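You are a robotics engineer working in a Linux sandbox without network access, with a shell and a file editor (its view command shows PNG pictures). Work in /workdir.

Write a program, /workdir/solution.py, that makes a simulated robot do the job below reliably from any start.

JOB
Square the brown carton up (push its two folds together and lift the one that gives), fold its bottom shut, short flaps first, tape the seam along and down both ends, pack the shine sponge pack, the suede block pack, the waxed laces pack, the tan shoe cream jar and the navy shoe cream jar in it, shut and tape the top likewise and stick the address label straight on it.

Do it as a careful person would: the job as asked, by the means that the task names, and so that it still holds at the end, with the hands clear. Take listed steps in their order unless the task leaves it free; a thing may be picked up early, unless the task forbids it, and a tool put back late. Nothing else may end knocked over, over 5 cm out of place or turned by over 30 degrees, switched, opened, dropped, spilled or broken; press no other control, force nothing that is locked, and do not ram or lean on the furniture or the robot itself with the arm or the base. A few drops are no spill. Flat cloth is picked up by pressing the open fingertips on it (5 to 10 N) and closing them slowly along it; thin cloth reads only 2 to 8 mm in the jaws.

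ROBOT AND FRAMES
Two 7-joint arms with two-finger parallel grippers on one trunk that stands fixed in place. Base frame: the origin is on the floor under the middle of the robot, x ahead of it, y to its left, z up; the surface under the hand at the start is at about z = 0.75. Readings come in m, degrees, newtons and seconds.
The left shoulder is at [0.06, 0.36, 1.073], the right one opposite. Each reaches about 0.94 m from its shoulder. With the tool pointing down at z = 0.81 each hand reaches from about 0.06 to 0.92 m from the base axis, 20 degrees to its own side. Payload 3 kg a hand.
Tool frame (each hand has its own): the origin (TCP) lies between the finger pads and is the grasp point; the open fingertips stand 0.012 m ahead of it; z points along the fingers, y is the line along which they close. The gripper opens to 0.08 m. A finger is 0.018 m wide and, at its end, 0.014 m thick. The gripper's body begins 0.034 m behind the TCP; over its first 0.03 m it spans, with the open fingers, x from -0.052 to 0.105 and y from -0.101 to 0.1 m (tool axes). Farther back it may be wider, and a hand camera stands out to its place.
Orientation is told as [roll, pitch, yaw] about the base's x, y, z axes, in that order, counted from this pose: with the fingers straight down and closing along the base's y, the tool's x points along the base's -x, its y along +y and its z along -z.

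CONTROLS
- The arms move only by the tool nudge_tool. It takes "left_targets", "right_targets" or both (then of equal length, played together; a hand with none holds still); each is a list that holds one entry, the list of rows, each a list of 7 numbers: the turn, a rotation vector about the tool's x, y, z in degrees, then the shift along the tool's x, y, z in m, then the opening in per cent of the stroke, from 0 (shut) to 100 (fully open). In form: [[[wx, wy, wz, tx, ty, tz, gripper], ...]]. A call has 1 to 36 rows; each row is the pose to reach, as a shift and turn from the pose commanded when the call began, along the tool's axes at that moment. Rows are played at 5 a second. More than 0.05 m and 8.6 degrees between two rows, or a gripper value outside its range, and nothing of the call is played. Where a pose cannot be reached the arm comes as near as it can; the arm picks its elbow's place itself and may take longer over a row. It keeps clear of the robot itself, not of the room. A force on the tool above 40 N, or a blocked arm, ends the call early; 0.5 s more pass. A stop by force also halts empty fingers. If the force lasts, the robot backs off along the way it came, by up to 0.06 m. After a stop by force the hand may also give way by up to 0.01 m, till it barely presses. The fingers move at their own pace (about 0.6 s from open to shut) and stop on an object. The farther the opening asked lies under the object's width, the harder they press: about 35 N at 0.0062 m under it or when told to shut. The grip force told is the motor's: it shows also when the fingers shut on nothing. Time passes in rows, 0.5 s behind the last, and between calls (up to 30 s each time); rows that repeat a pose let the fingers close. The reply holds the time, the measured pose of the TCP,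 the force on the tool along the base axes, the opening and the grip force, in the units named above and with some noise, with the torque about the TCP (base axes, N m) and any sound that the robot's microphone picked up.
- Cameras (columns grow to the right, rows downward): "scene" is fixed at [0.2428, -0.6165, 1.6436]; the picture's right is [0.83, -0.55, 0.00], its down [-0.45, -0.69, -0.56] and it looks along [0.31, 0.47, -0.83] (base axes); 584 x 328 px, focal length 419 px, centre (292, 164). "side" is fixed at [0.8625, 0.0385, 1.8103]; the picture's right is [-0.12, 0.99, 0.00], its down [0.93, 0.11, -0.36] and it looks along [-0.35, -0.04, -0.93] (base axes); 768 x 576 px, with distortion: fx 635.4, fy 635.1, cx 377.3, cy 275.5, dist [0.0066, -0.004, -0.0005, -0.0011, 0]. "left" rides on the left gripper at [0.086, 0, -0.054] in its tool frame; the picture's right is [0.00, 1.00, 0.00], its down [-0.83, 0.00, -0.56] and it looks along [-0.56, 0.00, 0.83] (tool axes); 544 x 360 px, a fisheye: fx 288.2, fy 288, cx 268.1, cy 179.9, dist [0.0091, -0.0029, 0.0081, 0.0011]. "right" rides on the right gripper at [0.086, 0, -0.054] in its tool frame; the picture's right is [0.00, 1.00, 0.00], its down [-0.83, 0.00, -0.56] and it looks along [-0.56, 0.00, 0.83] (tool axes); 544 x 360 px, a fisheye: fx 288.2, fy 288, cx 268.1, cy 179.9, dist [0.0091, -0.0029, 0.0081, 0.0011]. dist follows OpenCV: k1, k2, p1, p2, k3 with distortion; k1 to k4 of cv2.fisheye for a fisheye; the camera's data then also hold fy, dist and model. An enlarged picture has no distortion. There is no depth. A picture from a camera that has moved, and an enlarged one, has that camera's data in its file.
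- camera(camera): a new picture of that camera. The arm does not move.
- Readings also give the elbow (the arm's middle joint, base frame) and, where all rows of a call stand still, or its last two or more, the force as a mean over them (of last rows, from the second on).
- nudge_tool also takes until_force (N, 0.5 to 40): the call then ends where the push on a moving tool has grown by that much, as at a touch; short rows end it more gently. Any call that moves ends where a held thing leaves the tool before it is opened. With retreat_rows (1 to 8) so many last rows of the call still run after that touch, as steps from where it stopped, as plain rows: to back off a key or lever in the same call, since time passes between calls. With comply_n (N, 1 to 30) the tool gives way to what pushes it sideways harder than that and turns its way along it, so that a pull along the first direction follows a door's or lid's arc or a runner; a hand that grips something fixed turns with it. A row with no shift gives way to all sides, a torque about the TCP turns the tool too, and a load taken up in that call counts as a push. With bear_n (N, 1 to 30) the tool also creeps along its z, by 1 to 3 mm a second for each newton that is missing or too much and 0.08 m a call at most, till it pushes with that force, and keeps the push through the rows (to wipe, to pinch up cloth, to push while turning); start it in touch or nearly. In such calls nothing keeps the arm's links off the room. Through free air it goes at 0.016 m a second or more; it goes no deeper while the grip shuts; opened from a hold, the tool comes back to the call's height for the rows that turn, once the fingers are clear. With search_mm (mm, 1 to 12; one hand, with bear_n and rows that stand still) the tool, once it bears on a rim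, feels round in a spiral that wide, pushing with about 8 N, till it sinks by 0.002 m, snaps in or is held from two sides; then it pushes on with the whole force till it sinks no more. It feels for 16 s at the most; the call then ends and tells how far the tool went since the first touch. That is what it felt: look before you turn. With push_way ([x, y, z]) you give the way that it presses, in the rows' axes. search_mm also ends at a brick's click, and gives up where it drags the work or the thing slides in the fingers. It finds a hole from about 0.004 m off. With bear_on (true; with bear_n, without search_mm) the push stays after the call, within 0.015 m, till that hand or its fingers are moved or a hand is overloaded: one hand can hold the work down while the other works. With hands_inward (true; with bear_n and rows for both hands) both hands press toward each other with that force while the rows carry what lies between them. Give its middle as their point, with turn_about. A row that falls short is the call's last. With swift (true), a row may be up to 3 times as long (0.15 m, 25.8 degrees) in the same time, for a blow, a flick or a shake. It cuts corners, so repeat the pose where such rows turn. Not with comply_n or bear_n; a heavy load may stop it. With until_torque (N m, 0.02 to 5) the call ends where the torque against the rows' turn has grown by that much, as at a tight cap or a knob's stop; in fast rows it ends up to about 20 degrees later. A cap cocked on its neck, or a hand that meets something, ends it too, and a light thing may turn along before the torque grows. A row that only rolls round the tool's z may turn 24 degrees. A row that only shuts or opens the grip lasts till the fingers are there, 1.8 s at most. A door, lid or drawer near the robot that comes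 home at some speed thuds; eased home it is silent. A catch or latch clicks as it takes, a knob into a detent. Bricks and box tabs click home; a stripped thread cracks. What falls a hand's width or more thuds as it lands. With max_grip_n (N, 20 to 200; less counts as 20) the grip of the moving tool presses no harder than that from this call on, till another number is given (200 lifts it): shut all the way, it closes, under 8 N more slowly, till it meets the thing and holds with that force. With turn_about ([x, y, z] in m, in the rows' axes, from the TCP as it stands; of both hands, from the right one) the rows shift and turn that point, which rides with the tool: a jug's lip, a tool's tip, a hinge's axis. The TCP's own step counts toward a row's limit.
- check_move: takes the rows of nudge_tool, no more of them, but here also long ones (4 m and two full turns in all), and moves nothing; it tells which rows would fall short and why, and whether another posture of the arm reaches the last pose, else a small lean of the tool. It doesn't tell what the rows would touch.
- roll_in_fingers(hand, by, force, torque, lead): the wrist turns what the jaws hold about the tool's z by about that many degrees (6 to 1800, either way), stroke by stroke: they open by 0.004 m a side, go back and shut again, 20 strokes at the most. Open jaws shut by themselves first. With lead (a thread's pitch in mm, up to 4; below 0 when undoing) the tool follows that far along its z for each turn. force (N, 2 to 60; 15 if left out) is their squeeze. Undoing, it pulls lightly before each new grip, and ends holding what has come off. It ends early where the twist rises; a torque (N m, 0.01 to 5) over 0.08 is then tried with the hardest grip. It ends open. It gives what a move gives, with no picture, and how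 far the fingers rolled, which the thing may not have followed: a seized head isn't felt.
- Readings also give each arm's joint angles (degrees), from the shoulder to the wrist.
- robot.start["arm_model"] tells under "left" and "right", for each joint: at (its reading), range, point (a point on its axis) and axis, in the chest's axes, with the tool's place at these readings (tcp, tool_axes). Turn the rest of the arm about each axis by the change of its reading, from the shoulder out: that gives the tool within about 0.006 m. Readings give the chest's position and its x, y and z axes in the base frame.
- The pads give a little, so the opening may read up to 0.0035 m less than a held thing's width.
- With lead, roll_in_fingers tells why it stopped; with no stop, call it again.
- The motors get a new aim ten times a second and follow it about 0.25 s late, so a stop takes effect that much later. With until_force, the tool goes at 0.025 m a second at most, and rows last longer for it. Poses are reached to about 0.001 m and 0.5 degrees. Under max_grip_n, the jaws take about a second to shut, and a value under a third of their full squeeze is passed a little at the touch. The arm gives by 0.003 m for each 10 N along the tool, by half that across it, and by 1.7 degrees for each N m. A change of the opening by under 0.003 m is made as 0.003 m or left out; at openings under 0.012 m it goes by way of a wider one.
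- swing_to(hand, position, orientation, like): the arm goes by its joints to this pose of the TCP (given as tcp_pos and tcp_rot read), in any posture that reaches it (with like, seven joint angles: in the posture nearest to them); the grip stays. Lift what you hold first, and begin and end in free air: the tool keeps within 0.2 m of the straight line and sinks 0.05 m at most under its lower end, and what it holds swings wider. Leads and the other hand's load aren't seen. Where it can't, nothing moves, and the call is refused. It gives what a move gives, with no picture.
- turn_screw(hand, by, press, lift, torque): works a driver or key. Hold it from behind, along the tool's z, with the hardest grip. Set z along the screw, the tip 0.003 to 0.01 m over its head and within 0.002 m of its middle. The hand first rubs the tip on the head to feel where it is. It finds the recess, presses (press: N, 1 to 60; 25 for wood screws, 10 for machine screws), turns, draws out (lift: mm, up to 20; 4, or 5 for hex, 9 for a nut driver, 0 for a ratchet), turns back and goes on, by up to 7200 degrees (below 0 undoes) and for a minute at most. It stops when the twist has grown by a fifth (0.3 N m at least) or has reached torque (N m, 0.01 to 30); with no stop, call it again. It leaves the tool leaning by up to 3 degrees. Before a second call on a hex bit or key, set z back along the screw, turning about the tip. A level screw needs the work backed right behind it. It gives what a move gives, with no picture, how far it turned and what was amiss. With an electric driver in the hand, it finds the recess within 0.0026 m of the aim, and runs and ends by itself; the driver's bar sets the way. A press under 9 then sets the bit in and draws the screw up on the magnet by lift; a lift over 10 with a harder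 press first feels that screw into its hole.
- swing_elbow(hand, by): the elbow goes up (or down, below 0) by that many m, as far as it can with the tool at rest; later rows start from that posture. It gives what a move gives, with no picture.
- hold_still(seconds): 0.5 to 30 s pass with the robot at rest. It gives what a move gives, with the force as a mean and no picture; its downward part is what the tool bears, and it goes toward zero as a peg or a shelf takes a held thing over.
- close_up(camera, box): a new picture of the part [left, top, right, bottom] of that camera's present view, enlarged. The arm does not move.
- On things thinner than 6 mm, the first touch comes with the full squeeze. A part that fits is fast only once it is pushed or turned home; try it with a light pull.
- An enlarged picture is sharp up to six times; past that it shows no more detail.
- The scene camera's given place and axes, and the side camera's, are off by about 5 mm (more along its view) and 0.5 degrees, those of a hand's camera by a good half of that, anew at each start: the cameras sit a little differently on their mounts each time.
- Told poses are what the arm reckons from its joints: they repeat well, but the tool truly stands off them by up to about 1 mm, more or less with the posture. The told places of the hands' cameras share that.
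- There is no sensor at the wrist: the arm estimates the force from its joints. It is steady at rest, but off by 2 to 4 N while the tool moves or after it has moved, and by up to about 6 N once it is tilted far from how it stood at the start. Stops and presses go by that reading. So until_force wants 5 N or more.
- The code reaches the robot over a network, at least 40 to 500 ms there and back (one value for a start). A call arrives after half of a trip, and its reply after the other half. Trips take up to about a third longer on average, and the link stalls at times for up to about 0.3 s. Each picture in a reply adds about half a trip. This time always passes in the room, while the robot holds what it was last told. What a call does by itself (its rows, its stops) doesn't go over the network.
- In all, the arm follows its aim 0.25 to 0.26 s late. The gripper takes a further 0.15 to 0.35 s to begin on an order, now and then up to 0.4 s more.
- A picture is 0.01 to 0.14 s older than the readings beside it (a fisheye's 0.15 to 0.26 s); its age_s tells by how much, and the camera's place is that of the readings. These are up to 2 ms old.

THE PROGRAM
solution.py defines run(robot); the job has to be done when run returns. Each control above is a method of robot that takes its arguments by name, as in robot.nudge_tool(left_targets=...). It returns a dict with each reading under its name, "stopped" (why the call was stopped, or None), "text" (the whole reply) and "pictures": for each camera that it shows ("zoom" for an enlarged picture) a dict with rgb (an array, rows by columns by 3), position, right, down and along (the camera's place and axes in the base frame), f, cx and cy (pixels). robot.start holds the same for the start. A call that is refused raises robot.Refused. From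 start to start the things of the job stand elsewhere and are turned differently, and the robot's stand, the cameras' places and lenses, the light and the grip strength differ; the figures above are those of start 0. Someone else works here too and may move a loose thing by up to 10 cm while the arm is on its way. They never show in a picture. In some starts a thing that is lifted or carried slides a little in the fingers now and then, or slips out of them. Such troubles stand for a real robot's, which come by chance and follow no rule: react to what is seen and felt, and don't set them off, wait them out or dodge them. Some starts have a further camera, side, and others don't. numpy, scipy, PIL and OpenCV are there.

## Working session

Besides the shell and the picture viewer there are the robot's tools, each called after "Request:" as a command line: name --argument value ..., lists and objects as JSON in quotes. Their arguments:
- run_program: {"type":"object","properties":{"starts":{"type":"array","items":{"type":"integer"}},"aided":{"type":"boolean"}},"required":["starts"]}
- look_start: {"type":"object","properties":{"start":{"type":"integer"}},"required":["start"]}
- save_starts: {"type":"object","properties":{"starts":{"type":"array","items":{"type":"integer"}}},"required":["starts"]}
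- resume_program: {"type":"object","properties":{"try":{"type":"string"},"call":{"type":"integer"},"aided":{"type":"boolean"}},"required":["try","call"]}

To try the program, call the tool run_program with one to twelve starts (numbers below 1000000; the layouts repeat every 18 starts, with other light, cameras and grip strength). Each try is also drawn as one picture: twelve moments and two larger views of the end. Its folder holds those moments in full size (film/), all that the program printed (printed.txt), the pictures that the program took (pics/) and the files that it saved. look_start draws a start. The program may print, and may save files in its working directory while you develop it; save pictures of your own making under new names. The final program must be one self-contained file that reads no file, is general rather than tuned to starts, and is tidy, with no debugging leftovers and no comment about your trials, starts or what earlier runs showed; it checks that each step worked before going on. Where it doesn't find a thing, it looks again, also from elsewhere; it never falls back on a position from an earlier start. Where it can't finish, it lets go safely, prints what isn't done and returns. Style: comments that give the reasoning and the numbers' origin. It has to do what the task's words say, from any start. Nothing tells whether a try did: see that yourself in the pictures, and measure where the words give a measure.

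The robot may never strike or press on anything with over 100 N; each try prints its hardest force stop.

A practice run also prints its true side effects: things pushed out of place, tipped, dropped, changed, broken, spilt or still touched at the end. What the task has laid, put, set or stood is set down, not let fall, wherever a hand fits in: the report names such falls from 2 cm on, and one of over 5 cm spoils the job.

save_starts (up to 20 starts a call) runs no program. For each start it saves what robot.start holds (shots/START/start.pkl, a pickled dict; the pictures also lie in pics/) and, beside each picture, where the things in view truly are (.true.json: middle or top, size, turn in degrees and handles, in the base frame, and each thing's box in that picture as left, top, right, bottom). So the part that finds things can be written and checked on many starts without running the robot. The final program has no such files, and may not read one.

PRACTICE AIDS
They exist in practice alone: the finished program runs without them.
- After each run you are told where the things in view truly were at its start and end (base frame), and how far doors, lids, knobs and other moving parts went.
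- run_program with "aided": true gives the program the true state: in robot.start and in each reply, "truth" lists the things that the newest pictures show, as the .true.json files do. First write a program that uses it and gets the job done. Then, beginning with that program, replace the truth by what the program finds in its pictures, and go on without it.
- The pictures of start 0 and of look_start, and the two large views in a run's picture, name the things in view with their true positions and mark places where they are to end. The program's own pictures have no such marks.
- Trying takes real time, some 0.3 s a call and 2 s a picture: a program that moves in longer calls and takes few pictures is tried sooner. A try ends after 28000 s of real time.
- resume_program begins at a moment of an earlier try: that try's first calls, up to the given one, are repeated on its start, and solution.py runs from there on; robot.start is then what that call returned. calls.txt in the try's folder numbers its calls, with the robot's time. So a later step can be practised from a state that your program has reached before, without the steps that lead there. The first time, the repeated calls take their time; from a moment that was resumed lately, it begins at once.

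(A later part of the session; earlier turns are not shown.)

```bash
cd /workdir; cat src/b_see.py
```

```text
# ---------------------------------------------------------------------------------------------
# The things, as lists of convex solids (arrays of corners). Sizes are those of the products.
# ---------------------------------------------------------------------------------------------

TABLE = 0.75
BOARD_TOP = TABLE + 0.009
CARD, FLAP = 0.004, 0.086           # the card's thickness; a flap from its crease to its free edge
HALF_U, HALF_W = 0.122, 0.087       # from the carton's middle to the middle of a short and a long wall
FLAT_LEN, TUBE_LEN = 0.41, 0.273    # the flat from fold to fold, and from flap edge to flap edge
LID_FILLED, LID_UPTURNED = 0.853, 0.9385    # the shut top, upright and standing on the other flaps
LABEL_Z, LABEL_SIZE = 0.834, (0.114, 0.076)
SIGNS = V(*[(i, j, k) for i in (-1, 1) for j in (-1, 1) for k in (-1, 1)])
RING = V(*[(cosd(a), sind(a), 0) for a in range(0, 360, 18)])


def box_axes(yaw):
    """w across the carton (or along any other thing), u square to it on its left."""
    return heading(yaw), heading(yaw + 90)


def block(middle, a, b, c):
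    """The solid that reaches by +-a, +-b and +-c from its middle."""
    return middle + SIGNS @ np.array([a, b, c])


def slab(x, y, yaw, size, top, height):
    w, u = box_axes(yaw)
    return block(V(x, y, top - height / 2), w * size[0] / 2, u * size[1] / 2, Z * height / 2)


def drum(middle, radius, low, high):
    return np.vstack([at(middle, z) + RING * radius for z in (low, high)])


def lying_tube(x, y, yaw, skew):
    """The carton on a long wall whose middle is (x, y), with the short walls risen by skew (2 is flat)."""
    w, u = box_axes(yaw)
    short = 0.085 * (Z * sind(skew) - u * cosd(skew))
    thick = CARD * (1 - ramp(skew, 10, 30) / 2)
    walls = block(V(x, y, TABLE + thick) + short, w * TUBE_LEN / 2, u * 0.12, short)
    return [np.vstack([walls + Z * thick, walls - Z * thick, walls + u * CARD * sind(skew), walls - u * CARD * sind(skew)])]


def standing_tube(lid, x, y, yaw, skew, *flaps):
    """flaps: how far the near, far, right and left one are turned in (0 upright, 90 shut)."""
    w, u = box_axes(yaw)
    d = w * sind(skew) - u * cosd(skew)         # along the short walls
    n = u * sind(skew) + w * cosd(skew)
    c, eaves = V(x, y, 0), lid - CARD
    solids = [np.vstack([block(at(c, (TABLE + eaves) / 2), u * (HALF_U + k) - u * 0.0005, d * (HALF_W - k) - d * 0.0005, Z * (eaves - TABLE) / 2)
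                         for k in (CARD / 2, -CARD / 2)])]
    creases = [(at(c + s * d * HALF_W, lid - 0.002), u * 0.119, -s * w) for s in (-1, 1)]
    creases += [(at(c + s * u * HALF_U, lid - 0.006), d * 0.083, -s * n) for s in (-1, 1)]
    for (crease, half, inward), angle in zip(creases, flaps):
        out = inward * sind(angle) + Z * cosd(angle)
        solids.append(block(crease + out * FLAP / 2, half, out * FLAP / 2, (inward * cosd(angle) - Z * sind(angle)) * CARD / 2))
    return solids


def gun_reds(x, y, yaw):
    """The red handle and hub of the gun lying on its side, with the handle's middle at (x, y)."""
    w, u = box_axes(yaw)
    handle, hub = V(x, y, 0) + w * 0.006, V(x, y, 0) + w * 0.13 + u * 0.027
    return [slab(*handle[:2], yaw, (0.128, 0.02), 0.801, 0.028), drum(hub, 0.036, 0.811, 0.812)]


def feeder(label):
    """The feeder with the label that sticks out of it, and 0.01 m to spare."""
    return slab(*(label.c + label.w * 0.015)[:2], label.yaw, (0.165, 0.14), LABEL_Z + 0.005, LABEL_Z - BOARD_TOP)


def hand_solids(p, R, width):
    """A hand's two fingers, its body with the camera, and its wrist, with 2 mm to spare."""
    fingers = [V(*[(x, s * (width / 2 + y), z) for x in (-0.011, 0.011) for y, z in
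                   ((-0.002, 0.014), (0.016, 0.014), (0.03, -0.012), (0.032, -0.04), (-0.002, -0.04))]) for s in (-1, 1)]
    body = block(V(0, 0, -0.07), X * 0.034, Y * 0.104, Z * 0.038)
    rest = [block(V(0.028, 0, -0.062), X * 0.08, Y * 0.03, Z * 0.02), drum(V(0, 0, 0), 0.06, -0.27, -0.1)]
    return [p + solid @ R.T for solid in fingers + [body] + rest]


class Kind(NamedTuple):
    """A sort of thing. Its pose is (x, y, yaw) and whatever else its shape takes."""
    name: str
    colour: str
    shape: object
    top: float              # height of its top
    steps: tuple            # for each part of the pose, a step that the fit can bridge; 0 if it is fixed
    turn: float             # how far its yaw is sought round the expected one
    looks: tuple            # where it is looked at from, then from where if it was not found
    most: object = None     # see Finder
    size: tuple = None      # length, width and height of goods


# A viewpoint: the hand, how far left of the thing it aims, the camera's azimuth from the thing, its
# angle off the vertical and its distance. The carton is seen from two sides that are 100 degrees apart.
BOTH_HANDS = ((('left', 0, 128, 36, 0.46), ('right', 0, -128, 36, 0.46)),
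              (('left', 0.17, 165, 22, 0.5), ('right', -0.17, -165, 22, 0.5)))
ONE_HAND = {h: (((h, 0, 180, 30, 0.28),), ((h, 0, 180, 5, 0.4),), ((h, 0, 90 * SIDE[h], 28, 0.4),)) for h in HANDS}


def board(name, h, size):
    def shape(x, y, yaw, scale):
        return [slab(x, y, yaw, V(*size) * scale, BOARD_TOP, 0.001)]
    return Kind(name, 'board', shape, BOARD_TOP, (0.008, 0.008, 3, 0.02), 12, ONE_HAND[h], size=size)


def standing(lid):
    return Kind('the carton', 'card', partial(standing_tube, lid), lid, (0.015, 0.015, 6, 5, 0, 0, 0, 0), 18, BOTH_HANDS)


def label_at(z, looks):
    def shape(x, y, yaw):
        return [slab(x, y, yaw, LABEL_SIZE, z, 0)]
    return Kind('the address label', 'white', shape, z, (0.008, 0.008, 6), 12, looks)


def good(name, colour, size, foot=BOARD_TOP):
    """A pack, or a jar if it is as long as wide. Only a jar's lid is sure to have its colour all round."""
    top = foot + size[2]

    def pack(x, y, yaw):
        return [slab(x, y, yaw, size, top, size[2])]

    def jar(low, x, y, yaw):
        return [drum(V(x, y, 0), size[0] / 2, low, top)]

    if size[0] > size[1]:
        return Kind(name, colour, pack, top, (0.007, 0.007, 15), 90, ONE_HAND['left'], None, size)
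    return Kind(name, colour, partial(jar, top - 0.012), top, (0.007, 0.007, 0), 0, ONE_HAND['left'], partial(jar, foot), size)


BOARDS = {'left': board('the board with the order', 'left', (0.225, 0.23)),
          'right': board('the board with the tools', 'right', (0.36, 0.28))}
LYING = Kind('the carton', 'card', lying_tube, TABLE + 0.08, (0.02, 0.02, 8, 6), 16, BOTH_HANDS)
UPTURNED, UPRIGHT = standing(LID_UPTURNED), standing(LID_FILLED)
GUN = Kind('the tape gun', 'red', gun_reds, 0.8, (0.008, 0.008, 5), 20, ONE_HAND['right'])
LABEL_FED, LABEL_LAID = label_at(LABEL_Z, ONE_HAND['right']), label_at(LID_FILLED + 0.002, BOTH_HANDS)
GOODS = (good('the shine sponge pack', 'red', (0.1, 0.048, 0.036)),
         good('the suede block pack', 'yellow', (0.07, 0.04, 0.026)),
         good('the waxed laces pack', 'green', (0.09, 0.03, 0.022)),
         good('the tan shoe cream jar', 'tan', (0.049, 0.049, 0.04)),
         good('the navy shoe cream jar', 'navy', (0.049, 0.049, 0.04)))


# ---------------------------------------------------------------------------------------------
# Seeing: a thing is found by fitting the outline of its solids to its colour in the pictures
# ---------------------------------------------------------------------------------------------

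# Colour is taken as (ln R/G, ln G/B), which shade does not change. Each entry: the hue of that
# pair and how far off it may be (degrees), and the least and the most strength.
COLOURS = {'card': (56, 17, 0.2, 0.62), 'red': (2, 16, 0.38, 9), 'yellow': (79, 13, 0.5, 9),
           'green': (152, 32, 0.22, 9), 'tan': (47, 15, 0.5, 9), 'navy': (-111, 30, 0.2, 9)}
PLANE_F, PLANE_SIZE = 288, (800, 688)       # a flat picture that holds all of the fisheye's


def chroma(rgb):
    level = np.log(cv2.GaussianBlur(rgb.astype(np.float32), (0, 0), 0.7) + 4)
    return level[..., :2] - level[..., 1:], level[..., 1]


def camera_rays(picture, pixels):
    """Unit rays in the fisheye's own axes."""
    xy = (pixels - V(picture['cx'], picture['cy'])) / V(picture['f'], picture['fy'])
    drawn = np.linalg.norm(xy, axis=-1, keepdims=True) + 1e-9
    angle = drawn
    for _ in range(6):
        angle = drawn / np.polyval(np.r_[picture['dist'][::-1], 1], angle ** 2)
    return np.concatenate([xy / drawn * np.sin(angle), np.cos(angle)], -1)


def camera_pose(picture, mount):
    axes = Rotation.from_matrix(np.column_stack([picture[k] for k in ('right', 'down', 'along')])).as_matrix()
    return V(*picture['position']) + axes @ mount[3:], axes @ Rotation.from_rotvec(mount[:3]).as_matrix()


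def rays_meet(one, a, other, b, mount):
    """For rays a of one picture and b of another: by how much they miss, how far off and how high."""
    (p, A), (q, B) = camera_pose(one, mount), camera_pose(other, mount)
    a, b = a @ A.T, b @ B.T
    square = np.cross(a, b)
    size = (square ** 2).sum(1) + 1e-9
    far = (np.cross(q - p, b) * square).sum(1) / size
    return square @ (q - p) / np.sqrt(size), far, p[2] + far * a[:, 2]


class Lens:
    """What is the same in all pictures of one hand's camera: distortion, colour cast, mount error."""

    def __init__(self, picture):
        x, y = np.meshgrid(*[(np.arange(n) - n / 2) / PLANE_F for n in PLANE_SIZE])
        r = np.hypot(x, y) + 1e-9
        angle = np.arctan(r)
        scale = angle * np.polyval(np.r_[picture['dist'][::-1], 1], angle ** 2) / r
        self.map = np.dstack([picture['cx'] + picture['f'] * x * scale, picture['cy'] + picture['fy'] * y * scale]).astype(np.float32)
        # Each pixel of the flat picture counts for the part of a real one that it shows.
        self.weight = (angle / r * np.cos(angle) ** 2 * self.flatten(np.ones(picture['rgb'].shape[:2]))).astype(np.float32)
        self.mount, self.pairs = np.zeros(6), []
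        # Table, floor and robot are grey and fill most of a view from high up: that gives the cast.
        tones = chroma(picture['rgb'])[0].reshape(-1, 2)
        self.cast = np.zeros(2, np.float32)
        for near in (0.2, 0.1):
            self.cast = np.median(tones[np.linalg.norm(tones - self.cast, axis=1) < near], axis=0)

    def flatten(self, image):
        return cv2.remap(image.astype(np.float32), self.map, None, cv2.INTER_LINEAR)

    def match(self, pictures, beyond):
        """Pair up spots that show in two pictures. Only those on the table (x over `beyond`) are
        used, as the floor's pattern repeats itself."""
        sift, spots = cv2.SIFT_create(contrastThreshold=0.02, enable_precise_upscale=True), []
        for picture in pictures:
            grey = cv2.normalize(cv2.cvtColor(picture['rgb'], cv2.COLOR_RGB2GRAY), None, 0, 255, cv2.NORM_MINMAX)
            points, marks = sift.detectAndCompute(grey, None)
            rays = camera_rays(picture, V(*[p.pt for p in points]))
            origin, axes = camera_pose(picture, self.mount)
            x = origin[0] + (rays @ axes[0]) * (BOARD_TOP - origin[2]) / (rays @ axes[2])
            keep = (x > beyond) & (V(*[p.size for p in points]) < 12)
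            spots.append((picture, rays[keep], marks[keep]))
        for (one, a, marks_a), (other, b, marks_b) in itertools.combinations(spots, 2):
            if min(len(a), len(b)) < 3 or norm(V(*one['position']) - other['position']) < 0.05:
                continue
            best = [m for m, n in cv2.BFMatcher().knnMatch(marks_a, marks_b, k=2) if m.distance < 0.85 * n.distance]
            a, b = a[[m.queryIdx for m in best]], b[[m.trainIdx for m in best]]
            gap, far, z = rays_meet(one, a, other, b, self.mount)
            keep = (abs(gap) < 0.015) & (far > 0.15) & (abs(z - 0.84) < 0.11)
            self.pairs.append((one, a[keep], other, b[keep]))

    def calibrate(self, depth):
        """The mount is off by some 3 mm and 0.3 degrees, which is too much for the jaws. Find the
        correction under which the rays to the paired spots meet. They tell little of the error
        along the view, so that one is given."""
        def misses(rest, spread):
            gaps = [np.divide(*rays_meet(*pair, np.r_[rest, depth])[:2]) / spread for pair in self.pairs]
            return np.concatenate(gaps + [rest[:3] / 0.005, rest[3:] / 0.003])

        for spread in (0.006, 0.0015):      # radians: the mount's error first, then half a pixel
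            found = optimize.least_squares(misses, self.mount[:5], loss='cauchy', x_scale=0.003, args=(spread,))
            self.mount = np.r_[found.x, depth]


class View:
    """One picture, with the solids that hide part of it (the robot's own hands)."""

    def __init__(self, picture, lens, hiding):
        self.picture, self.lens, self.hiding = picture, lens, hiding
        self.origin, self.axes = camera_pose(picture, lens.mount)
        self.known = lens.weight * (1 - self.cover(hiding))

    def anew(self, hiding=()):
        """The same picture with the lens as it is calibrated now, and more that hides part of it."""
        return View(self.picture, self.lens, self.hiding + list(hiding))

    def cover(self, solids, shrink=1):
        """The mask of the flat picture's pixels that these solids fill."""
        mask = np.zeros((PLANE_SIZE[1] // shrink, PLANE_SIZE[0] // shrink), np.uint8)
        for solid in solids:
            seen = (solid - self.origin) @ self.axes
            ahead = seen[:, 2] > 0.005
            if not ahead.all():             # cut off what lies behind the camera
                a, b = seen[ahead][:, None], seen[~ahead][None]
                seen = np.vstack([a[:, 0], (a + (b - a) * ((a[..., 2:] - 0.005) / (a[..., 2:] - b[..., 2:]))).reshape(-1, 3)])
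            if len(seen):
                pixels = (seen[:, :2] / seen[:, 2:] * PLANE_F + V(*PLANE_SIZE) / 2 + 0.5) / shrink - 0.5
                out = pixels - pixels.mean(0)       # the drawing adds half a pixel all round
                pixels -= out * 0.6 / (np.hypot(*out.T)[:, None] + 1)
                cv2.fillConvexPoly(mask, cv2.convexHull((pixels * 16).astype(np.int32)), 1, shift=4)
        return mask

    def strength(self, solid):
        """How strong the colour is where this solid shows; nan if it does not."""
        shown = self.cover([solid]) * self.known > 0
        strength = self.lens.flatten(np.linalg.norm(chroma(self.picture['rgb'])[0] - self.lens.cast, axis=-1))
        return np.median(strength[shown]) if shown.sum() > 30 else np.nan

    def votes(self, colour):
        """Per pixel of the flat picture: up to +1 for this colour, -1 against, 0 where nothing can be told."""
        tones, level = chroma(self.picture['rgb'])
        a, b = np.moveaxis(tones - self.lens.cast, -1, 0)
        strength, known = np.hypot(a, b), self.known
        if colour == 'board':       # lighter than the grey around it; coloured things tell nothing
            grey = (strength < 0.2).astype(np.float32)
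            known = known * self.lens.flatten(grey)

            def blur(image, size):
                return cv2.GaussianBlur(image * grey, (0, 0), size) / (cv2.GaussianBlur(grey, (0, 0), size) + 1e-3)

            # The fine contrast places the edge, the coarse one leads to it; the floor's pattern must sum to 0.
            vote = np.clip((level - blur(level, 5)) / 0.08, -1, 1) + np.clip((blur(level, 3) - blur(level, 14)) / 0.3, -1, 1)
            vote = np.clip(vote - blur(vote, 25), -1, 1) * grey
        elif colour == 'white':     # the label is far lighter than all else near it
            vote = np.clip(np.minimum((level - np.percentile(level, 99) + 0.3) / 0.1, (0.24 - strength) / 0.05), -1, 1)
        else:
            hue, spread, least, most = COLOURS[colour]
            off = abs(wrap(np.degrees(np.arctan2(b, a)) - hue))
            vote = np.clip(np.minimum((spread - off) / 5, (strength - least) / 0.06), -1, 1)
            vote = np.minimum(vote, np.clip((most - strength) / 0.06, 0, 1)) * np.clip((np.exp(level) - 10) / 10, 0.1, 1)
        return self.lens.flatten(cv2.GaussianBlur(vote, (0, 0), 1.2)) * self.known, known


class Finder:
    """Fits a shape to one colour in a few views at once. A thing that has the colour only in part
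    is fitted with a second shape as well, the least and the most of it."""

    def __init__(self, views, colour, shape, most=None):
        self.views, self.shape, self.most = views, shape, most
        self.maps = {1: [view.votes(colour) for view in views]}
        small = (PLANE_SIZE[0] // 4, PLANE_SIZE[1] // 4)
        self.maps[4] = [[16 * cv2.resize(m, small, interpolation=cv2.INTER_AREA) for m in pair] for pair in self.maps[1]]

    def score(self, pose, shrink):
        total = 0.0
        for solids in [shape(*pose) for shape in (self.shape, self.most) if shape]:
            for view, (votes, _) in zip(self.views, self.maps[shrink]):
                mask = view.cover(solids, shrink)
                x, y, w, h = cv2.boundingRect(mask)
                total += float(np.einsum('ij,ij', votes[y:y + h, x:x + w], mask[y:y + h, x:x + w]))
        return total

    def refine(self, pose, steps, usual=None, shrinks=(4, 1, 1)):
        """Climb to the best fit. Parts with no step stay; with `usual`, a part that the pictures
        leave open keeps to that value, at the price of 20 pixels for being one step off."""
        pose, steps = V(*pose), V(*steps)
        free = np.eye(len(pose))[steps > 0] * steps

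        def cost(change, shrink):
            tried = pose + change @ free
            held = 0 if usual is None else np.nansum(((tried - usual) / np.where(steps > 0, steps, 1)) ** 2)
            return 20 * held - self.score(tried, shrink)

        for size, shrink in zip((1.0, 0.4, 0.15), shrinks):
            start = np.vstack([np.zeros(len(free)), np.eye(len(free)) * size])
            found = optimize.minimize(cost, start[0], args=(shrink,), method='Nelder-Mead', options=dict(
                initial_simplex=start - start.mean(0), xatol=0.03 * shrink, fatol=np.inf, maxfev=70 * len(free)))
            pose = pose + found.x @ free
        return pose

    def quality(self, pose):
        """How well the outline parts the colour from the rest: 1 at best, 0 or less where nothing is."""
        solids, sums = self.shape(*pose), np.zeros((2, 2))
        for view, maps in zip(self.views, self.maps[1]):
            mask = view.cover(solids)
            bands = mask - cv2.erode(mask, np.ones((11, 11))), cv2.dilate(mask, np.ones((11, 11))) - mask
            sums += [[(m * band).sum() for m in maps] for band in bands]
        inside, outside = sums[:, 0] / (sums[:, 1] + 100)
        return (inside - outside) / 2

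    def search(self, poses, steps):
        """The best fit that starts from any of these poses."""
        ranked = sorted(poses, key=lambda pose: -self.score(pose, 4))
        starts = []
        for pose in ranked[:60]:
            if len(starts) < 3 and all(norm(V(*pose[:2]) - other[:2]) > 2.5 * steps[0] for other in starts):
                starts.append(V(*pose))
        return self.refine(max((self.refine(start, steps, None, (4, 4)) for start in starts), key=self.quality), steps)


class Seen:
    """A thing as it was seen: c is its place, w and u are its axes."""

    def __init__(self, kind, finder, pose):
        self.kind, self.finder, self.pose, self.top = kind, finder, pose, kind.top
        self.c, self.yaw, self.rest = at(pose, 0), pose[2], pose[3:]
        self.w, self.u = box_axes(self.yaw)
        self.quality = finder.quality(pose)

    def __bool__(self):
        """A true outline fits with 0.6 to 0.8, less under glare or in shade."""
        return bool(self.quality > 0.4)


def fit(kind, views, guess, reach, turn=None):
    """The best fit of a thing within `reach` of the guessed pose."""
    finder, turn = Finder(views, kind.colour, kind.shape, kind.most), turn or kind.turn
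    step = 2 * kind.steps[0]
    offsets = np.arange(-(reach // step), reach // step + 1) * step
    yaws = np.linspace(-turn, turn, 2 * math.ceil(turn / (3 * kind.steps[2])) + 1) if kind.steps[2] else [0]
    poses = [(guess[0] + dx, guess[1] + dy, guess[2] + yaw, *guess[3:]) for dx in offsets for dy in offsets for yaw in yaws]
    pose = finder.search(poses, kind.steps)
    if kind in (UPTURNED, UPRIGHT):
        # Try each flap in each of its states. One that the outline does not show keeps the
        # expected state: 300 pixels are a third of the least that a flap adds when it does show.
        for i in range(4, 8):
            pose[i] = max((guess[i], -45, 0, 50, 90), key=lambda angle: 300 * (angle == guess[i])
                          + finder.score(np.r_[pose[:i], angle, pose[i + 1:]], 1))
        pose = finder.refine(pose, (0.004, 0.004, 2, 3, 8, 8, 8, 8), np.r_[[np.nan] * 3, pose[3:]])
    return Seen(kind, finder, pose)


class Eyes:
    """Takes the hand cameras to where they see well, and finds things with them."""

    CAMERA_AT, CAMERA_TILT = V(0.086, 0, -0.054), 34        # in the tool frame

    def __init__(self, rig):
        self.rig, self.lenses = rig, {}

    def view(self, h, held=()):
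        rig = self.rig
        time.sleep(0.4)         # a picture is up to 0.26 s old, and the arm has to be at rest in it
        picture = rig.robot.camera(camera=h)['pictures'][h]
        if h not in self.lenses:
            self.lenses[h] = Lens(picture)
        hiding = [solid for k in HANDS for solid in hand_solids(rig.pos(k), rig.axes(k), rig.width(k))[:3 if k == h else 5]]
        return View(picture, self.lenses[h], hiding + list(held))

    def aim(self, target, h, aside, azimuth, down, far):
        """Go to a viewpoint or, if it is out of reach, to one more toward the shoulder."""
        target = target + Y * aside
        home = math.degrees(math.atan2(*(SHOULDER[h] - target)[1::-1]))
        for nearer in (0, 0.1, 0.2, 0.35, 0.5, 1):
            side, tilt = heading(azimuth + wrap(home - azimuth) * nearer), down + max(0, 40 - down) * nearer
            R = hand(leaning(side, tilt - self.CAMERA_TILT), side)
            p = target + (side * sind(tilt) + Z * cosd(tilt)) * far - R @ self.CAMERA_AT
            if any(True for _ in postures(h, p, R, 45)):
                break
        self.rig.swing(h, p, R, 45)

    def look(self, target, viewpoints):
        """The hand that is nearer to the work clears off first."""
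        for viewpoint in sorted(viewpoints, key=lambda viewpoint: norm(self.rig.p[viewpoint[0]] - target)):
            self.aim(target, *viewpoint)
        return [self.view(viewpoint[0]) for viewpoint in viewpoints]

    def find(self, *guesses, reach=0.13):
        """Find a thing that should be as one of the guesses (kind, pose) says; `reach` allows for its
        being moved by 0.1 m. If it is not there, look from elsewhere and seek it farther off."""
        kind, guess = guesses[0]
        flaps_up = 0.02 * (kind in (UPTURNED, UPRIGHT))
        views = []
        for count, viewpoints in enumerate(kind.looks, 1):
            views += self.look(at(guess, kind.top + flaps_up), viewpoints)
            fits = [fit(k, views, pose, reach + 0.08 * (count - 1), min(90, k.turn * count)) for k, pose in guesses]
            best = max(fits, key=lambda seen: seen.quality)
            if best:
                return best
        raise Failed(f'{kind.name} was not found')

    def confirm(self, seen, *hands, held=()):
        """A last look from where the hands are, past the solids that they hold. Returns the thing as
        seen from there. An unmoved thing fits within 0.005 m of where it was."""
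        kind = seen.kind
        finder = Finder([self.view(h, held) for h in hands], kind.colour, kind.shape, kind.most)
        steps = np.r_[0.008, 0.008, min(3, kind.steps[2]), np.zeros(len(seen.rest))]
        now = Seen(kind, finder, finder.refine(seen.pose, steps))
        if norm(now.c - seen.c) > 0.01 or abs(now.yaw - seen.yaw) > 5 or now.quality < 0.1:
            raise Moved(f'{kind.name} has moved')
        return now


def tape_shows(box, views, ends):
    """Tape is a stronger brown than card, by 0.25 to 0.8. Compare spots along the seam, and 0.02 m
    down the given ends, with the card on both sides of them."""
    spots = [(at(box.c + box.u * along, box.top), box.u * 0.02, Z) for along in (-0.09, -0.03, 0.03, 0.09)]
    spots += [(at(box.c + s * box.u * (HALF_U + CARD / 2), box.top - 0.022), Z * 0.012, s * box.u) for s in ends]

    def contrast(view, middle, half):
        left, on, right = (view.strength(block(middle + box.w * across, half, box.w * 0.01, 0 * Z)) for across in (-0.05, 0, 0.05))
        return on - (left + right) / 2

    return all(any(unit(view.origin - middle) @ facing > 0.2 and contrast(view, middle, half) > 0.2 for view in views)
               for middle, half, facing in spots)
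```

```bash
cd /workdir; sed -n 1,290p src/c_moves.py
```

```text
# ---------------------------------------------------------------------------------------------
# From the flat to a square tube that stands on its head
# ---------------------------------------------------------------------------------------------

def slide_flat(rig, eyes, flat, to):
    """Press the shut fingertips of both hands on the flat and drag it to `to`, square to the robot."""
    lean = 15 * ramp(flat.c[0], 0.62, 0.72)         # far out, the wrists lean back to reach
    low = TABLE + 0.014 + TIP + FINGER_THICK * sind(lean)

    def poses(c, yaw, z):
        w, u = box_axes(yaw)
        return {h: (at(c + w * 0.08 + u * along, z), hand(leaning(-w, lean), SIDE[h] * u), 0)
                for h, along in zip(HANDS, (0.045, -0.17))}

    rig.swing_both(poses(flat.c, flat.yaw, TABLE + 0.2), 50)
    rig.go(**poses(flat.c, flat.yaw, low + 0.05), hold=2)
    eyes.confirm(flat, *HANDS)
    rig.go(**poses(flat.c, flat.yaw, low + 0.001), step=0.015)
    rig.go(left=(), right=(), hold=8, bear_n=8)
    rig.go(**{h: (at(p, rig.p[h][2]), R) for h, (p, R, _) in poses(to, 0, low).items()}, step=0.008, turn=2, bear_n=8)
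    rig.go(**{h: (rig.p[h] + Z * 0.12,) for h in HANDS})


def open_flat(rig, eyes, flat, x_end):
    """The left fingertips stand against the left fold and the right ones push the right fold, which
    gives: it rises on an arc whose radius is the short wall (0.17 m), and they lift it along that."""
    x, y_fold = flat.c[0], flat.c[1] + 0.12
    R = {h: hand(-Z, SIDE[h] * Y) for h in HANDS}

    def poses(skew, x, squeeze, under, shift):
        """squeeze: how far the right tips aim into the fold; under: how far they lie below it;
        shift: how far the carton has come to the right."""
        # The left wall rises toward the left hand, which leans away from it and steps up off the table.
        tip = V(x, y_fold + 0.006 - shift, TABLE + 0.002 + 0.009 * ramp(skew, 50, 62))
        leant = rot(X, -8 * ramp(skew, 48, 58) - 12 * ramp(skew, 62, 74)) @ R['left']
        corner = at(tip, TABLE + CARD)
        if skew > 40:       # then the wall rests on the fingertip or on the gripper's back
            wall = Y * sind(skew) + Z * cosd(skew)
            gap = max((corner + wall * CARD - q) @ wall for q in (tip, tip + leant @ V(-0.043, 0, -0.052)))
            corner -= Y * gap / sind(skew)
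        else:
            corner -= Y * CARD * skew / 40
        fold = corner - Y * (0.24 + 0.17 * cosd(skew) + CARD * sind(skew)) + Z * (0.17 * sind(skew) - CARD * cosd(skew))
        push = fold + Y * (squeeze - under * math.tan(math.radians(max(0, skew - 90)))) - Z * under
        push[2] = max(push[2], TABLE + 0.0095 + (0.002 * (skew - 2) if skew < 6 else 0))
        edge = V(-FINGER_HALF, 0, TIP)
        return {'left': (tip - leant @ edge, leant), 'right': (push - R['right'] @ edge, R['right'])}

    # 0.006 m outside the folds; the right tips stay over the edge of the board beside them.
    beside = {'left': V(x, y_fold + FINGER_HALF + 0.006, TABLE + 0.002 + TIP),
              'right': V(x, y_fold - FLAT_LEN - FINGER_HALF - 0.006, TABLE + 0.0095 + TIP)}
    rig.swing_both({h: (beside[h] + Z * 0.2, R[h]) for h in HANDS}, 55)
    rig.go(**{h: (beside[h] + Z * 0.05, R[h], 60) for h in HANDS}, hold=1)
    eyes.confirm(flat, *HANDS)
    rig.go(**{h: (beside[h],) for h in HANDS}, step=0.015)
    rig.go(right=(beside['right'] + Y * 0.012,), step=0.004)
    # First by friction alone, just so far that the fold stays ajar.
    rig.go(**poses(2, x, 0.0127, 0.002, 0), step=0.002, hold=1)
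    rig.follow([poses(a, x, 0.0127 * (1 - ramp(a, 10, 55)), 0.002, 0) for a in np.r_[2.7:6:0.7, 6:30:1.6, 30:54:2]])
    rig.wait(2)
    rig.follow([poses(a, x, 0, 0.002, 0) for a in np.arange(50, 13, -4)])
    # Then with the tips under the fold, past square, and held there so that the creases set. On the
    # way the tube comes to the right, for the left hand's lean, and out to where it will be picked up.
    rig.go(right=[(beside['right'] + Z * 0.025,), (beside['right'] + Z * 0.002,)], step=0.01)
    rig.follow([poses(a, x + (x_end - x) * ramp(a, 60, 95), 0.01 * ramp(a, 7, 12) * (1 - ramp(a, 12, 55)),
                      0.014 + 0.008 * ramp(a, 70, 90), min(0.11, 0.17 * (1 - cosd(a))) * ramp(a, 30, 45))
                for a in np.r_[8:16:1, 16:40:2, 40:106.1:1.5]])
    rig.wait(6)
    rig.follow([poses(a, x_end, 0, 0.022, 0.11) for a in np.arange(106, 44, -3)])
    rig.go(left=[(rig.p['left'] + Z * 0.02,), (rig.p['left'] + V(0, 0.02, 0.25),)],
           right=[(rig.p['right'] + V(0, -0.01, 0.03),), (rig.p['right'] + V(0, -0.02, 0.15),)])


def stand_up(rig, eyes, tube, to):
    """With level fingers, pinch the upper long flap at the near end, which is the carton's bottom.
    Lift the tube, let it come to hang and stand it under `to`."""
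    skew = tube.rest[0]
    edge = at(tube.c - tube.w * TUBE_LEN / 2 + tube.u * (0.055 - 0.17 * cosd(skew)), TABLE + 0.006 + 0.17 * sind(skew))
    grip = edge + tube.w * 0.027
    level = hand(heading(-15 * ramp(-edge[1], 0.1, 0.22)), -Y)      # near its own shoulder the arm needs a slant
    hanging, R = rot(Y, 90) @ level, rot(Z, tube.yaw) @ level
    rig.park('left')
    rig.swing('right', at(grip + tube.w * 0.08, 1.08), hanging, 40)
    eyes.confirm(tube, 'right')
    rig.go(right=[(grip - tube.w * 0.04 + Z * 0.1, R, 70), (grip - tube.w * 0.052,)])
    rig.go(right=(grip,), step=0.02)
    rig.go(right=(grip, R, 0), hold=3)
    rig.expect('right', CARD, 'the flap')
    try:
        rig.go(right=(grip + Z * 0.1,), step=0.015, hold=2)
        rig.go(right=(at(to, TABLE + 0.31), rot(Y, 100) @ level), turn=4, hold=3)     # 10 degrees more for the flap's bend
        rig.go(right=(at(to, TABLE + TUBE_LEN - 0.027), hanging), step=0.008, hold=3)
    except Dropped:
        raise
    except Failed:
        rig.set_down('right')
        raise
    rig.go(right=[(None, None, 40)] * 4 + [(rig.p['right'] + Z * 0.12,)], step=0.02)


def flap_grips(c, yaw, skew, z, opening=None):
    """Both hands upright over the middles of the short flaps."""
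    w, u = box_axes(yaw)
    return {h: (at(c, z) + SIDE[h] * u * HALF_U, hand(-Z, u * cosd(skew) - w * sind(skew)), opening) for h in HANDS}


def carry_open(rig, eyes, box, to, to_yaw, square_at=None):
    """Pinch both short flaps and slide the carton to its place. With square_at, a place with room
    around it, shear it there first: from 48 degrees past square, its creases spring back to square."""
    c, yaw, skew, z = box.c, box.yaw, box.rest[0], box.top + 0.058
    rig.swing_both(flap_grips(c, yaw, skew, z + 0.12), 45)
    rig.go(**flap_grips(c, yaw, skew, z + 0.06, 50), hold=1)
    eyes.confirm(box, *HANDS)
    rig.go(**flap_grips(c, yaw, skew, z), step=0.02)
    rig.go(**flap_grips(c, yaw, skew, z, 0), hold=3)
    for h in HANDS:
        rig.expect(h, CARD, 'a short flap')
    lifted = z + 0.002          # takes the weight off, so that it slides without leaning
    if square_at is not None:
        past = 138 if skew < 90 else 90 - 2 * (skew - 90)
        rig.follow([flap_grips(c + (square_at - c) * ramp(k, 0, 0.4), yaw * (1 - k), skew + (past - skew) * k, lifted)
                    for k in np.linspace(0, 1, 22)[1:]])
        rig.wait(5)
        rig.follow([flap_grips(square_at, 0, a, lifted) for a in np.linspace(past, 90, 11)[1:]])
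        c, yaw = square_at, 0
    rig.follow([flap_grips(c + (to - c) * k, yaw + (to_yaw - yaw) * k, 90, lifted) for k in np.linspace(0, 1, 15)]
               + [flap_grips(to, to_yaw, 90, z)])
    rig.follow([flap_grips(to, to_yaw, 90, z, 50)] * 3 + [flap_grips(to, to_yaw, 90, z + 0.1)], step=0.02)


# ---------------------------------------------------------------------------------------------
# Flaps. Both hands work opposite each other, so that the light carton does not slide away.
# ---------------------------------------------------------------------------------------------

def fold_short(rig, eyes, box):
    """The inner finger of each open hand pushes a short flap in and then under level, and holds it
    there till the crease has set so far that it comes back to level only."""
    crease = box.top - 0.0065
    R = {'left': hand(-Z, box.w), 'right': hand(leaning(-box.w, 16 * ramp(box.c[0], 0.6, 0.66)), -box.w)}

    def poses(inset, up):
        """Of that finger's tip from the crease; its back is 0.054 m from the TCP."""
        return {h: (at(box.c + SIDE[h] * box.u * (HALF_U - inset + 0.054), crease + up) - R[h][:, 2] * TIP, R[h], 100) for h in HANDS}

    def along(way, **options):
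        rig.follow([poses(*point) for point in way], **options)

    rig.swing_both(poses(-0.02, 0.14), 45)
    along([(-0.02, 0.11)], hold=2)
    eyes.confirm(box, *HANDS)
    along([(-0.02, 0.05)], step=0.02)       # any lower, and the gripper's body would land on the flap
    along([(-0.004, 0.05), (0.012, 0.048), (0.026, 0.036), (0.036, 0.018), (0.038, 0.0)], step=0.004)
    along([(0.038, -0.024), (0.036, -0.028), (0.032, -0.031)], step=0.003)
    rig.wait(5)
    along([(0.038, -0.02), (0.038, 0.04)], step=0.008)
    along([(0.0, 0.13)])


def on_long_flap(box, side, angle, out, lean, inside=False):
    """An open hand with its fingertips on the far (+1) or near (-1) flap, `out` from the crease,
    while that is turned in by `angle`."""
    outward = side * box.w
    R = hand(leaning(outward, lean), outward)
    along = Z * cosd(angle) - outward * sind(angle)
    face = (outward * cosd(angle) + Z * sind(angle)) * (-1 if inside else 1)
    touch = at(box.c + outward * HALF_W, box.top - CARD / 2) + along * out + face * CARD / 2
    lead = R @ V(FINGER_HALF if inside else -FINGER_HALF, 0, TIP)
    if (angle < -lean) != inside:       # the flap's free edge meets the side of the fingers
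        return touch + (along + R[:, 2]) * (FLAP - out) - lead, R, 100
    corner = min((R @ V(k * FINGER_HALF, 0, TIP) for k in (-1, 1)), key=lambda v: v @ face)
    return touch - lead + face * ((lead - corner) @ face), R, 100


def fold_long(rig, eyes, box):
    """Push both long flaps level and hold them. They spring back half way, which is enough for taping."""
    start, lean = -15, {'left': 0, 'right': 30}
    splay = max(0, start - box.rest[1] + 3)         # the near flap may hang outward; it then catches up

    def poses(angle, off=0.0, up=0.0):
        found = {}
        for h, a in (('left', angle), ('right', angle - splay * (1 - ramp(angle, start, 45)))):
            # The tips creep toward the crease, and the hands are staggered, so that they pass each other.
            p, R, opening = on_long_flap(box, SIDE[h], a, 0.064 - 0.004 * ramp(a, -30, 0) - 0.014 * ramp(a, 30, 80), lean[h])
            found[h] = p + Z * up + SIDE[h] * (box.u * 0.035 + box.w * off), R, opening
        return found

    rig.swing_both(poses(start, 0.035, 0.13), 45)
    eyes.confirm(box, *HANDS)
    rig.go(**poses(start, 0.035), step=0.02)
    rig.go(**poses(start), step=0.007)
    rig.follow([poses(angle) for angle in np.linspace(start, 90, 27)])
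    rig.wait(4)
    rig.go(**{h: (rig.p[h] + SIDE[h] * box.w * 0.03 + Z * 0.1,) for h in HANDS}, step=0.01)


def splay_near_flap(rig, eyes, box):
    """The gripper's body only gets deep enough into the carton with the near flap bent out of its way.
    The right hand holds the carton by a short flap meanwhile."""
    def pushing(angle, up=0.0):
        p, R, opening = on_long_flap(box, -1, angle, 0.058, 28, inside=True)
        return p + Z * up + box.u * (0.05 + 0.05 * ramp(up, 0.06, 0.13)), R, opening

    grip, R, _ = flap_grips(box.c + box.w * 0.03, box.yaw, 90, box.top + 0.06)['right']
    rig.swing('right', grip + Z * 0.12, R, 45)
    rig.swing('left', *pushing(0, 0.13)[:2], 60)
    rig.go(right=(grip + Z * 0.06, R, 50), hold=1)
    eyes.confirm(box, 'right')
    rig.go(right=(grip,), step=0.02)
    rig.go(right=(grip, R, 0), hold=3)
    rig.expect('right', CARD, 'a short flap')
    rig.go(left=[pushing(10, 0.06), pushing(10)], step=0.02)
    rig.go(left=[pushing(angle) for angle in range(5, -86, -5)])
    rig.wait(3)
    rig.go(left=[pushing(-60), pushing(-35), pushing(-25, 0.06), pushing(-60, 0.17)], step=0.02)
    rig.go(right=[(grip, R, 50)] * 3 + [(grip + Z * 0.12,)], step=0.02)


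# ---------------------------------------------------------------------------------------------
# The shut carton is too wide for the jaws, so it is clamped between the fingertips of both hands
# ---------------------------------------------------------------------------------------------

def carry_shut(rig, eyes, box, to):
    """Slide it to `to` and turn it square to the robot."""
    def poses(c, yaw, gap, up):
        u = box_axes(yaw)[1]
        out = HALF_U + CARD / 2 + FINGER_HALF + gap
        return {h: (at(c + SIDE[h] * u * out, box.top + up), hand(-Z, SIDE[h] * u), 100) for h in HANDS}

    c, yaw, clamp = box.c, box.yaw, -0.002          # about 7 N
    rig.swing_both(poses(c, yaw, 0.015, 0.13), 50)
    eyes.confirm(box, *HANDS)
    rig.follow([poses(c, yaw, 0.015, 0.05), poses(c, yaw, 0.015, -0.022)], step=0.02)
    rig.go(**poses(c, yaw, clamp, -0.022), step=0.004, hold=1)
    rig.follow([poses(c + (to - c) * k, yaw * (1 - k), clamp, -0.018) for k in np.linspace(0, 1, 20)] + [poses(to, 0, clamp, -0.022)])
    rig.follow([poses(to, 0, 0.02, -0.022), poses(to, 0, 0.03, 0.12)], step=0.015)


def turn_over(rig, eyes, box):
    """Clamp the end walls, lift the carton and roll both wrists half a turn about its long axis."""
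    def poses(roll, tilt, z, gap):
        """tilt: of the fingers from level; z: where they touch."""
        found = {}
        for h in HANDS:
            camera, inward = rot(box.u, roll) @ -Z, -SIDE[h] * box.u
            R = hand(inward * cosd(tilt) + camera * sind(tilt), camera)
            touch = at(box.c, z) - inward * (HALF_U + CARD / 2 + gap + FINGER_HALF * abs(sind(tilt)))
            found[h] = touch - R[:, 2] * TIP, R, 100
        return found

    # 0.09 m from the taped face is near its middle of mass. At `high` its corners (0.13 m out) clear
    # the table and the wrists clear the things beside it; lower down the wrists have to stay raised.
    before, after, high = box.top - 0.09, TABLE + 0.09, 0.96
    clamp = -0.007          # about 11 N, so that it does not pivot on the fingertips
    stages = np.linspace(0, 1, 8)[1:]
    rig.swing_both(poses(0, 47, before + 0.16, 0.03), 40)
    eyes.confirm(box, *HANDS)
    rig.follow([poses(0, 47, before + 0.03, 0.02), poses(0, 47, before, 0.012)], step=0.02)
    rig.go(**poses(0, 47, before, clamp), step=0.004, hold=1)
    try:
        rig.go(**poses(0, 47, before + 0.04, clamp), step=0.01)
        rig.follow([poses(0, 47 - 37 * k, before + 0.04 + (high - before - 0.04) * k, clamp) for k in stages])
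        rig.follow([poses(roll, 10 * cosd(roll), high, clamp) for roll in range(6, 181, 6)])
        rig.follow([poses(180, -10 - 16 * k, high + (after + 0.02 - high) * k, clamp) for k in stages])
        rig.go(**poses(180, -26, after, clamp), step=0.004, hold=1)
    except Failed:
        rig.set_down(*HANDS)
        raise
    rig.follow([poses(180, -26, after + 0.002, 0.012), poses(180, -26, after + 0.06, 0.03),
                poses(180, -60, after + 0.2, 0.08)], step=0.02)


# ---------------------------------------------------------------------------------------------
# The tape gun
# ---------------------------------------------------------------------------------------------

HANDLE, ROLLER = 0.022, 0.014           # the handle's width and the roller's radius
# The handle is held 0.042 m ahead of its middle, as near to the heavy roll as the hand gets, with
# the fingers slanting by 27 degrees so that the camera clears the roll. In the axes of the gun as it
# lies (ahead, left, up), these are the TCP from the roller's middle and the tool's axes.
GUN_GRIP, GUN_HAND = V(-0.191, 0.031, 0), hand(X * sind(27) - Z * cosd(27), X)


def shift_gun(rig, eyes, gun, by):
    """Slide the gun to its left, held lightly by the top of its handle with an upright hand."""
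    grip, R = at(gun.c + gun.w * 0.042, 0.809), hand(-Z, -gun.w)
    rig.swing('right', grip + Z * 0.2, R, 50)
    rig.go(right=(grip + Z * 0.08, R, 55), hold=1)
    eyes.confirm(gun, 'right')
```

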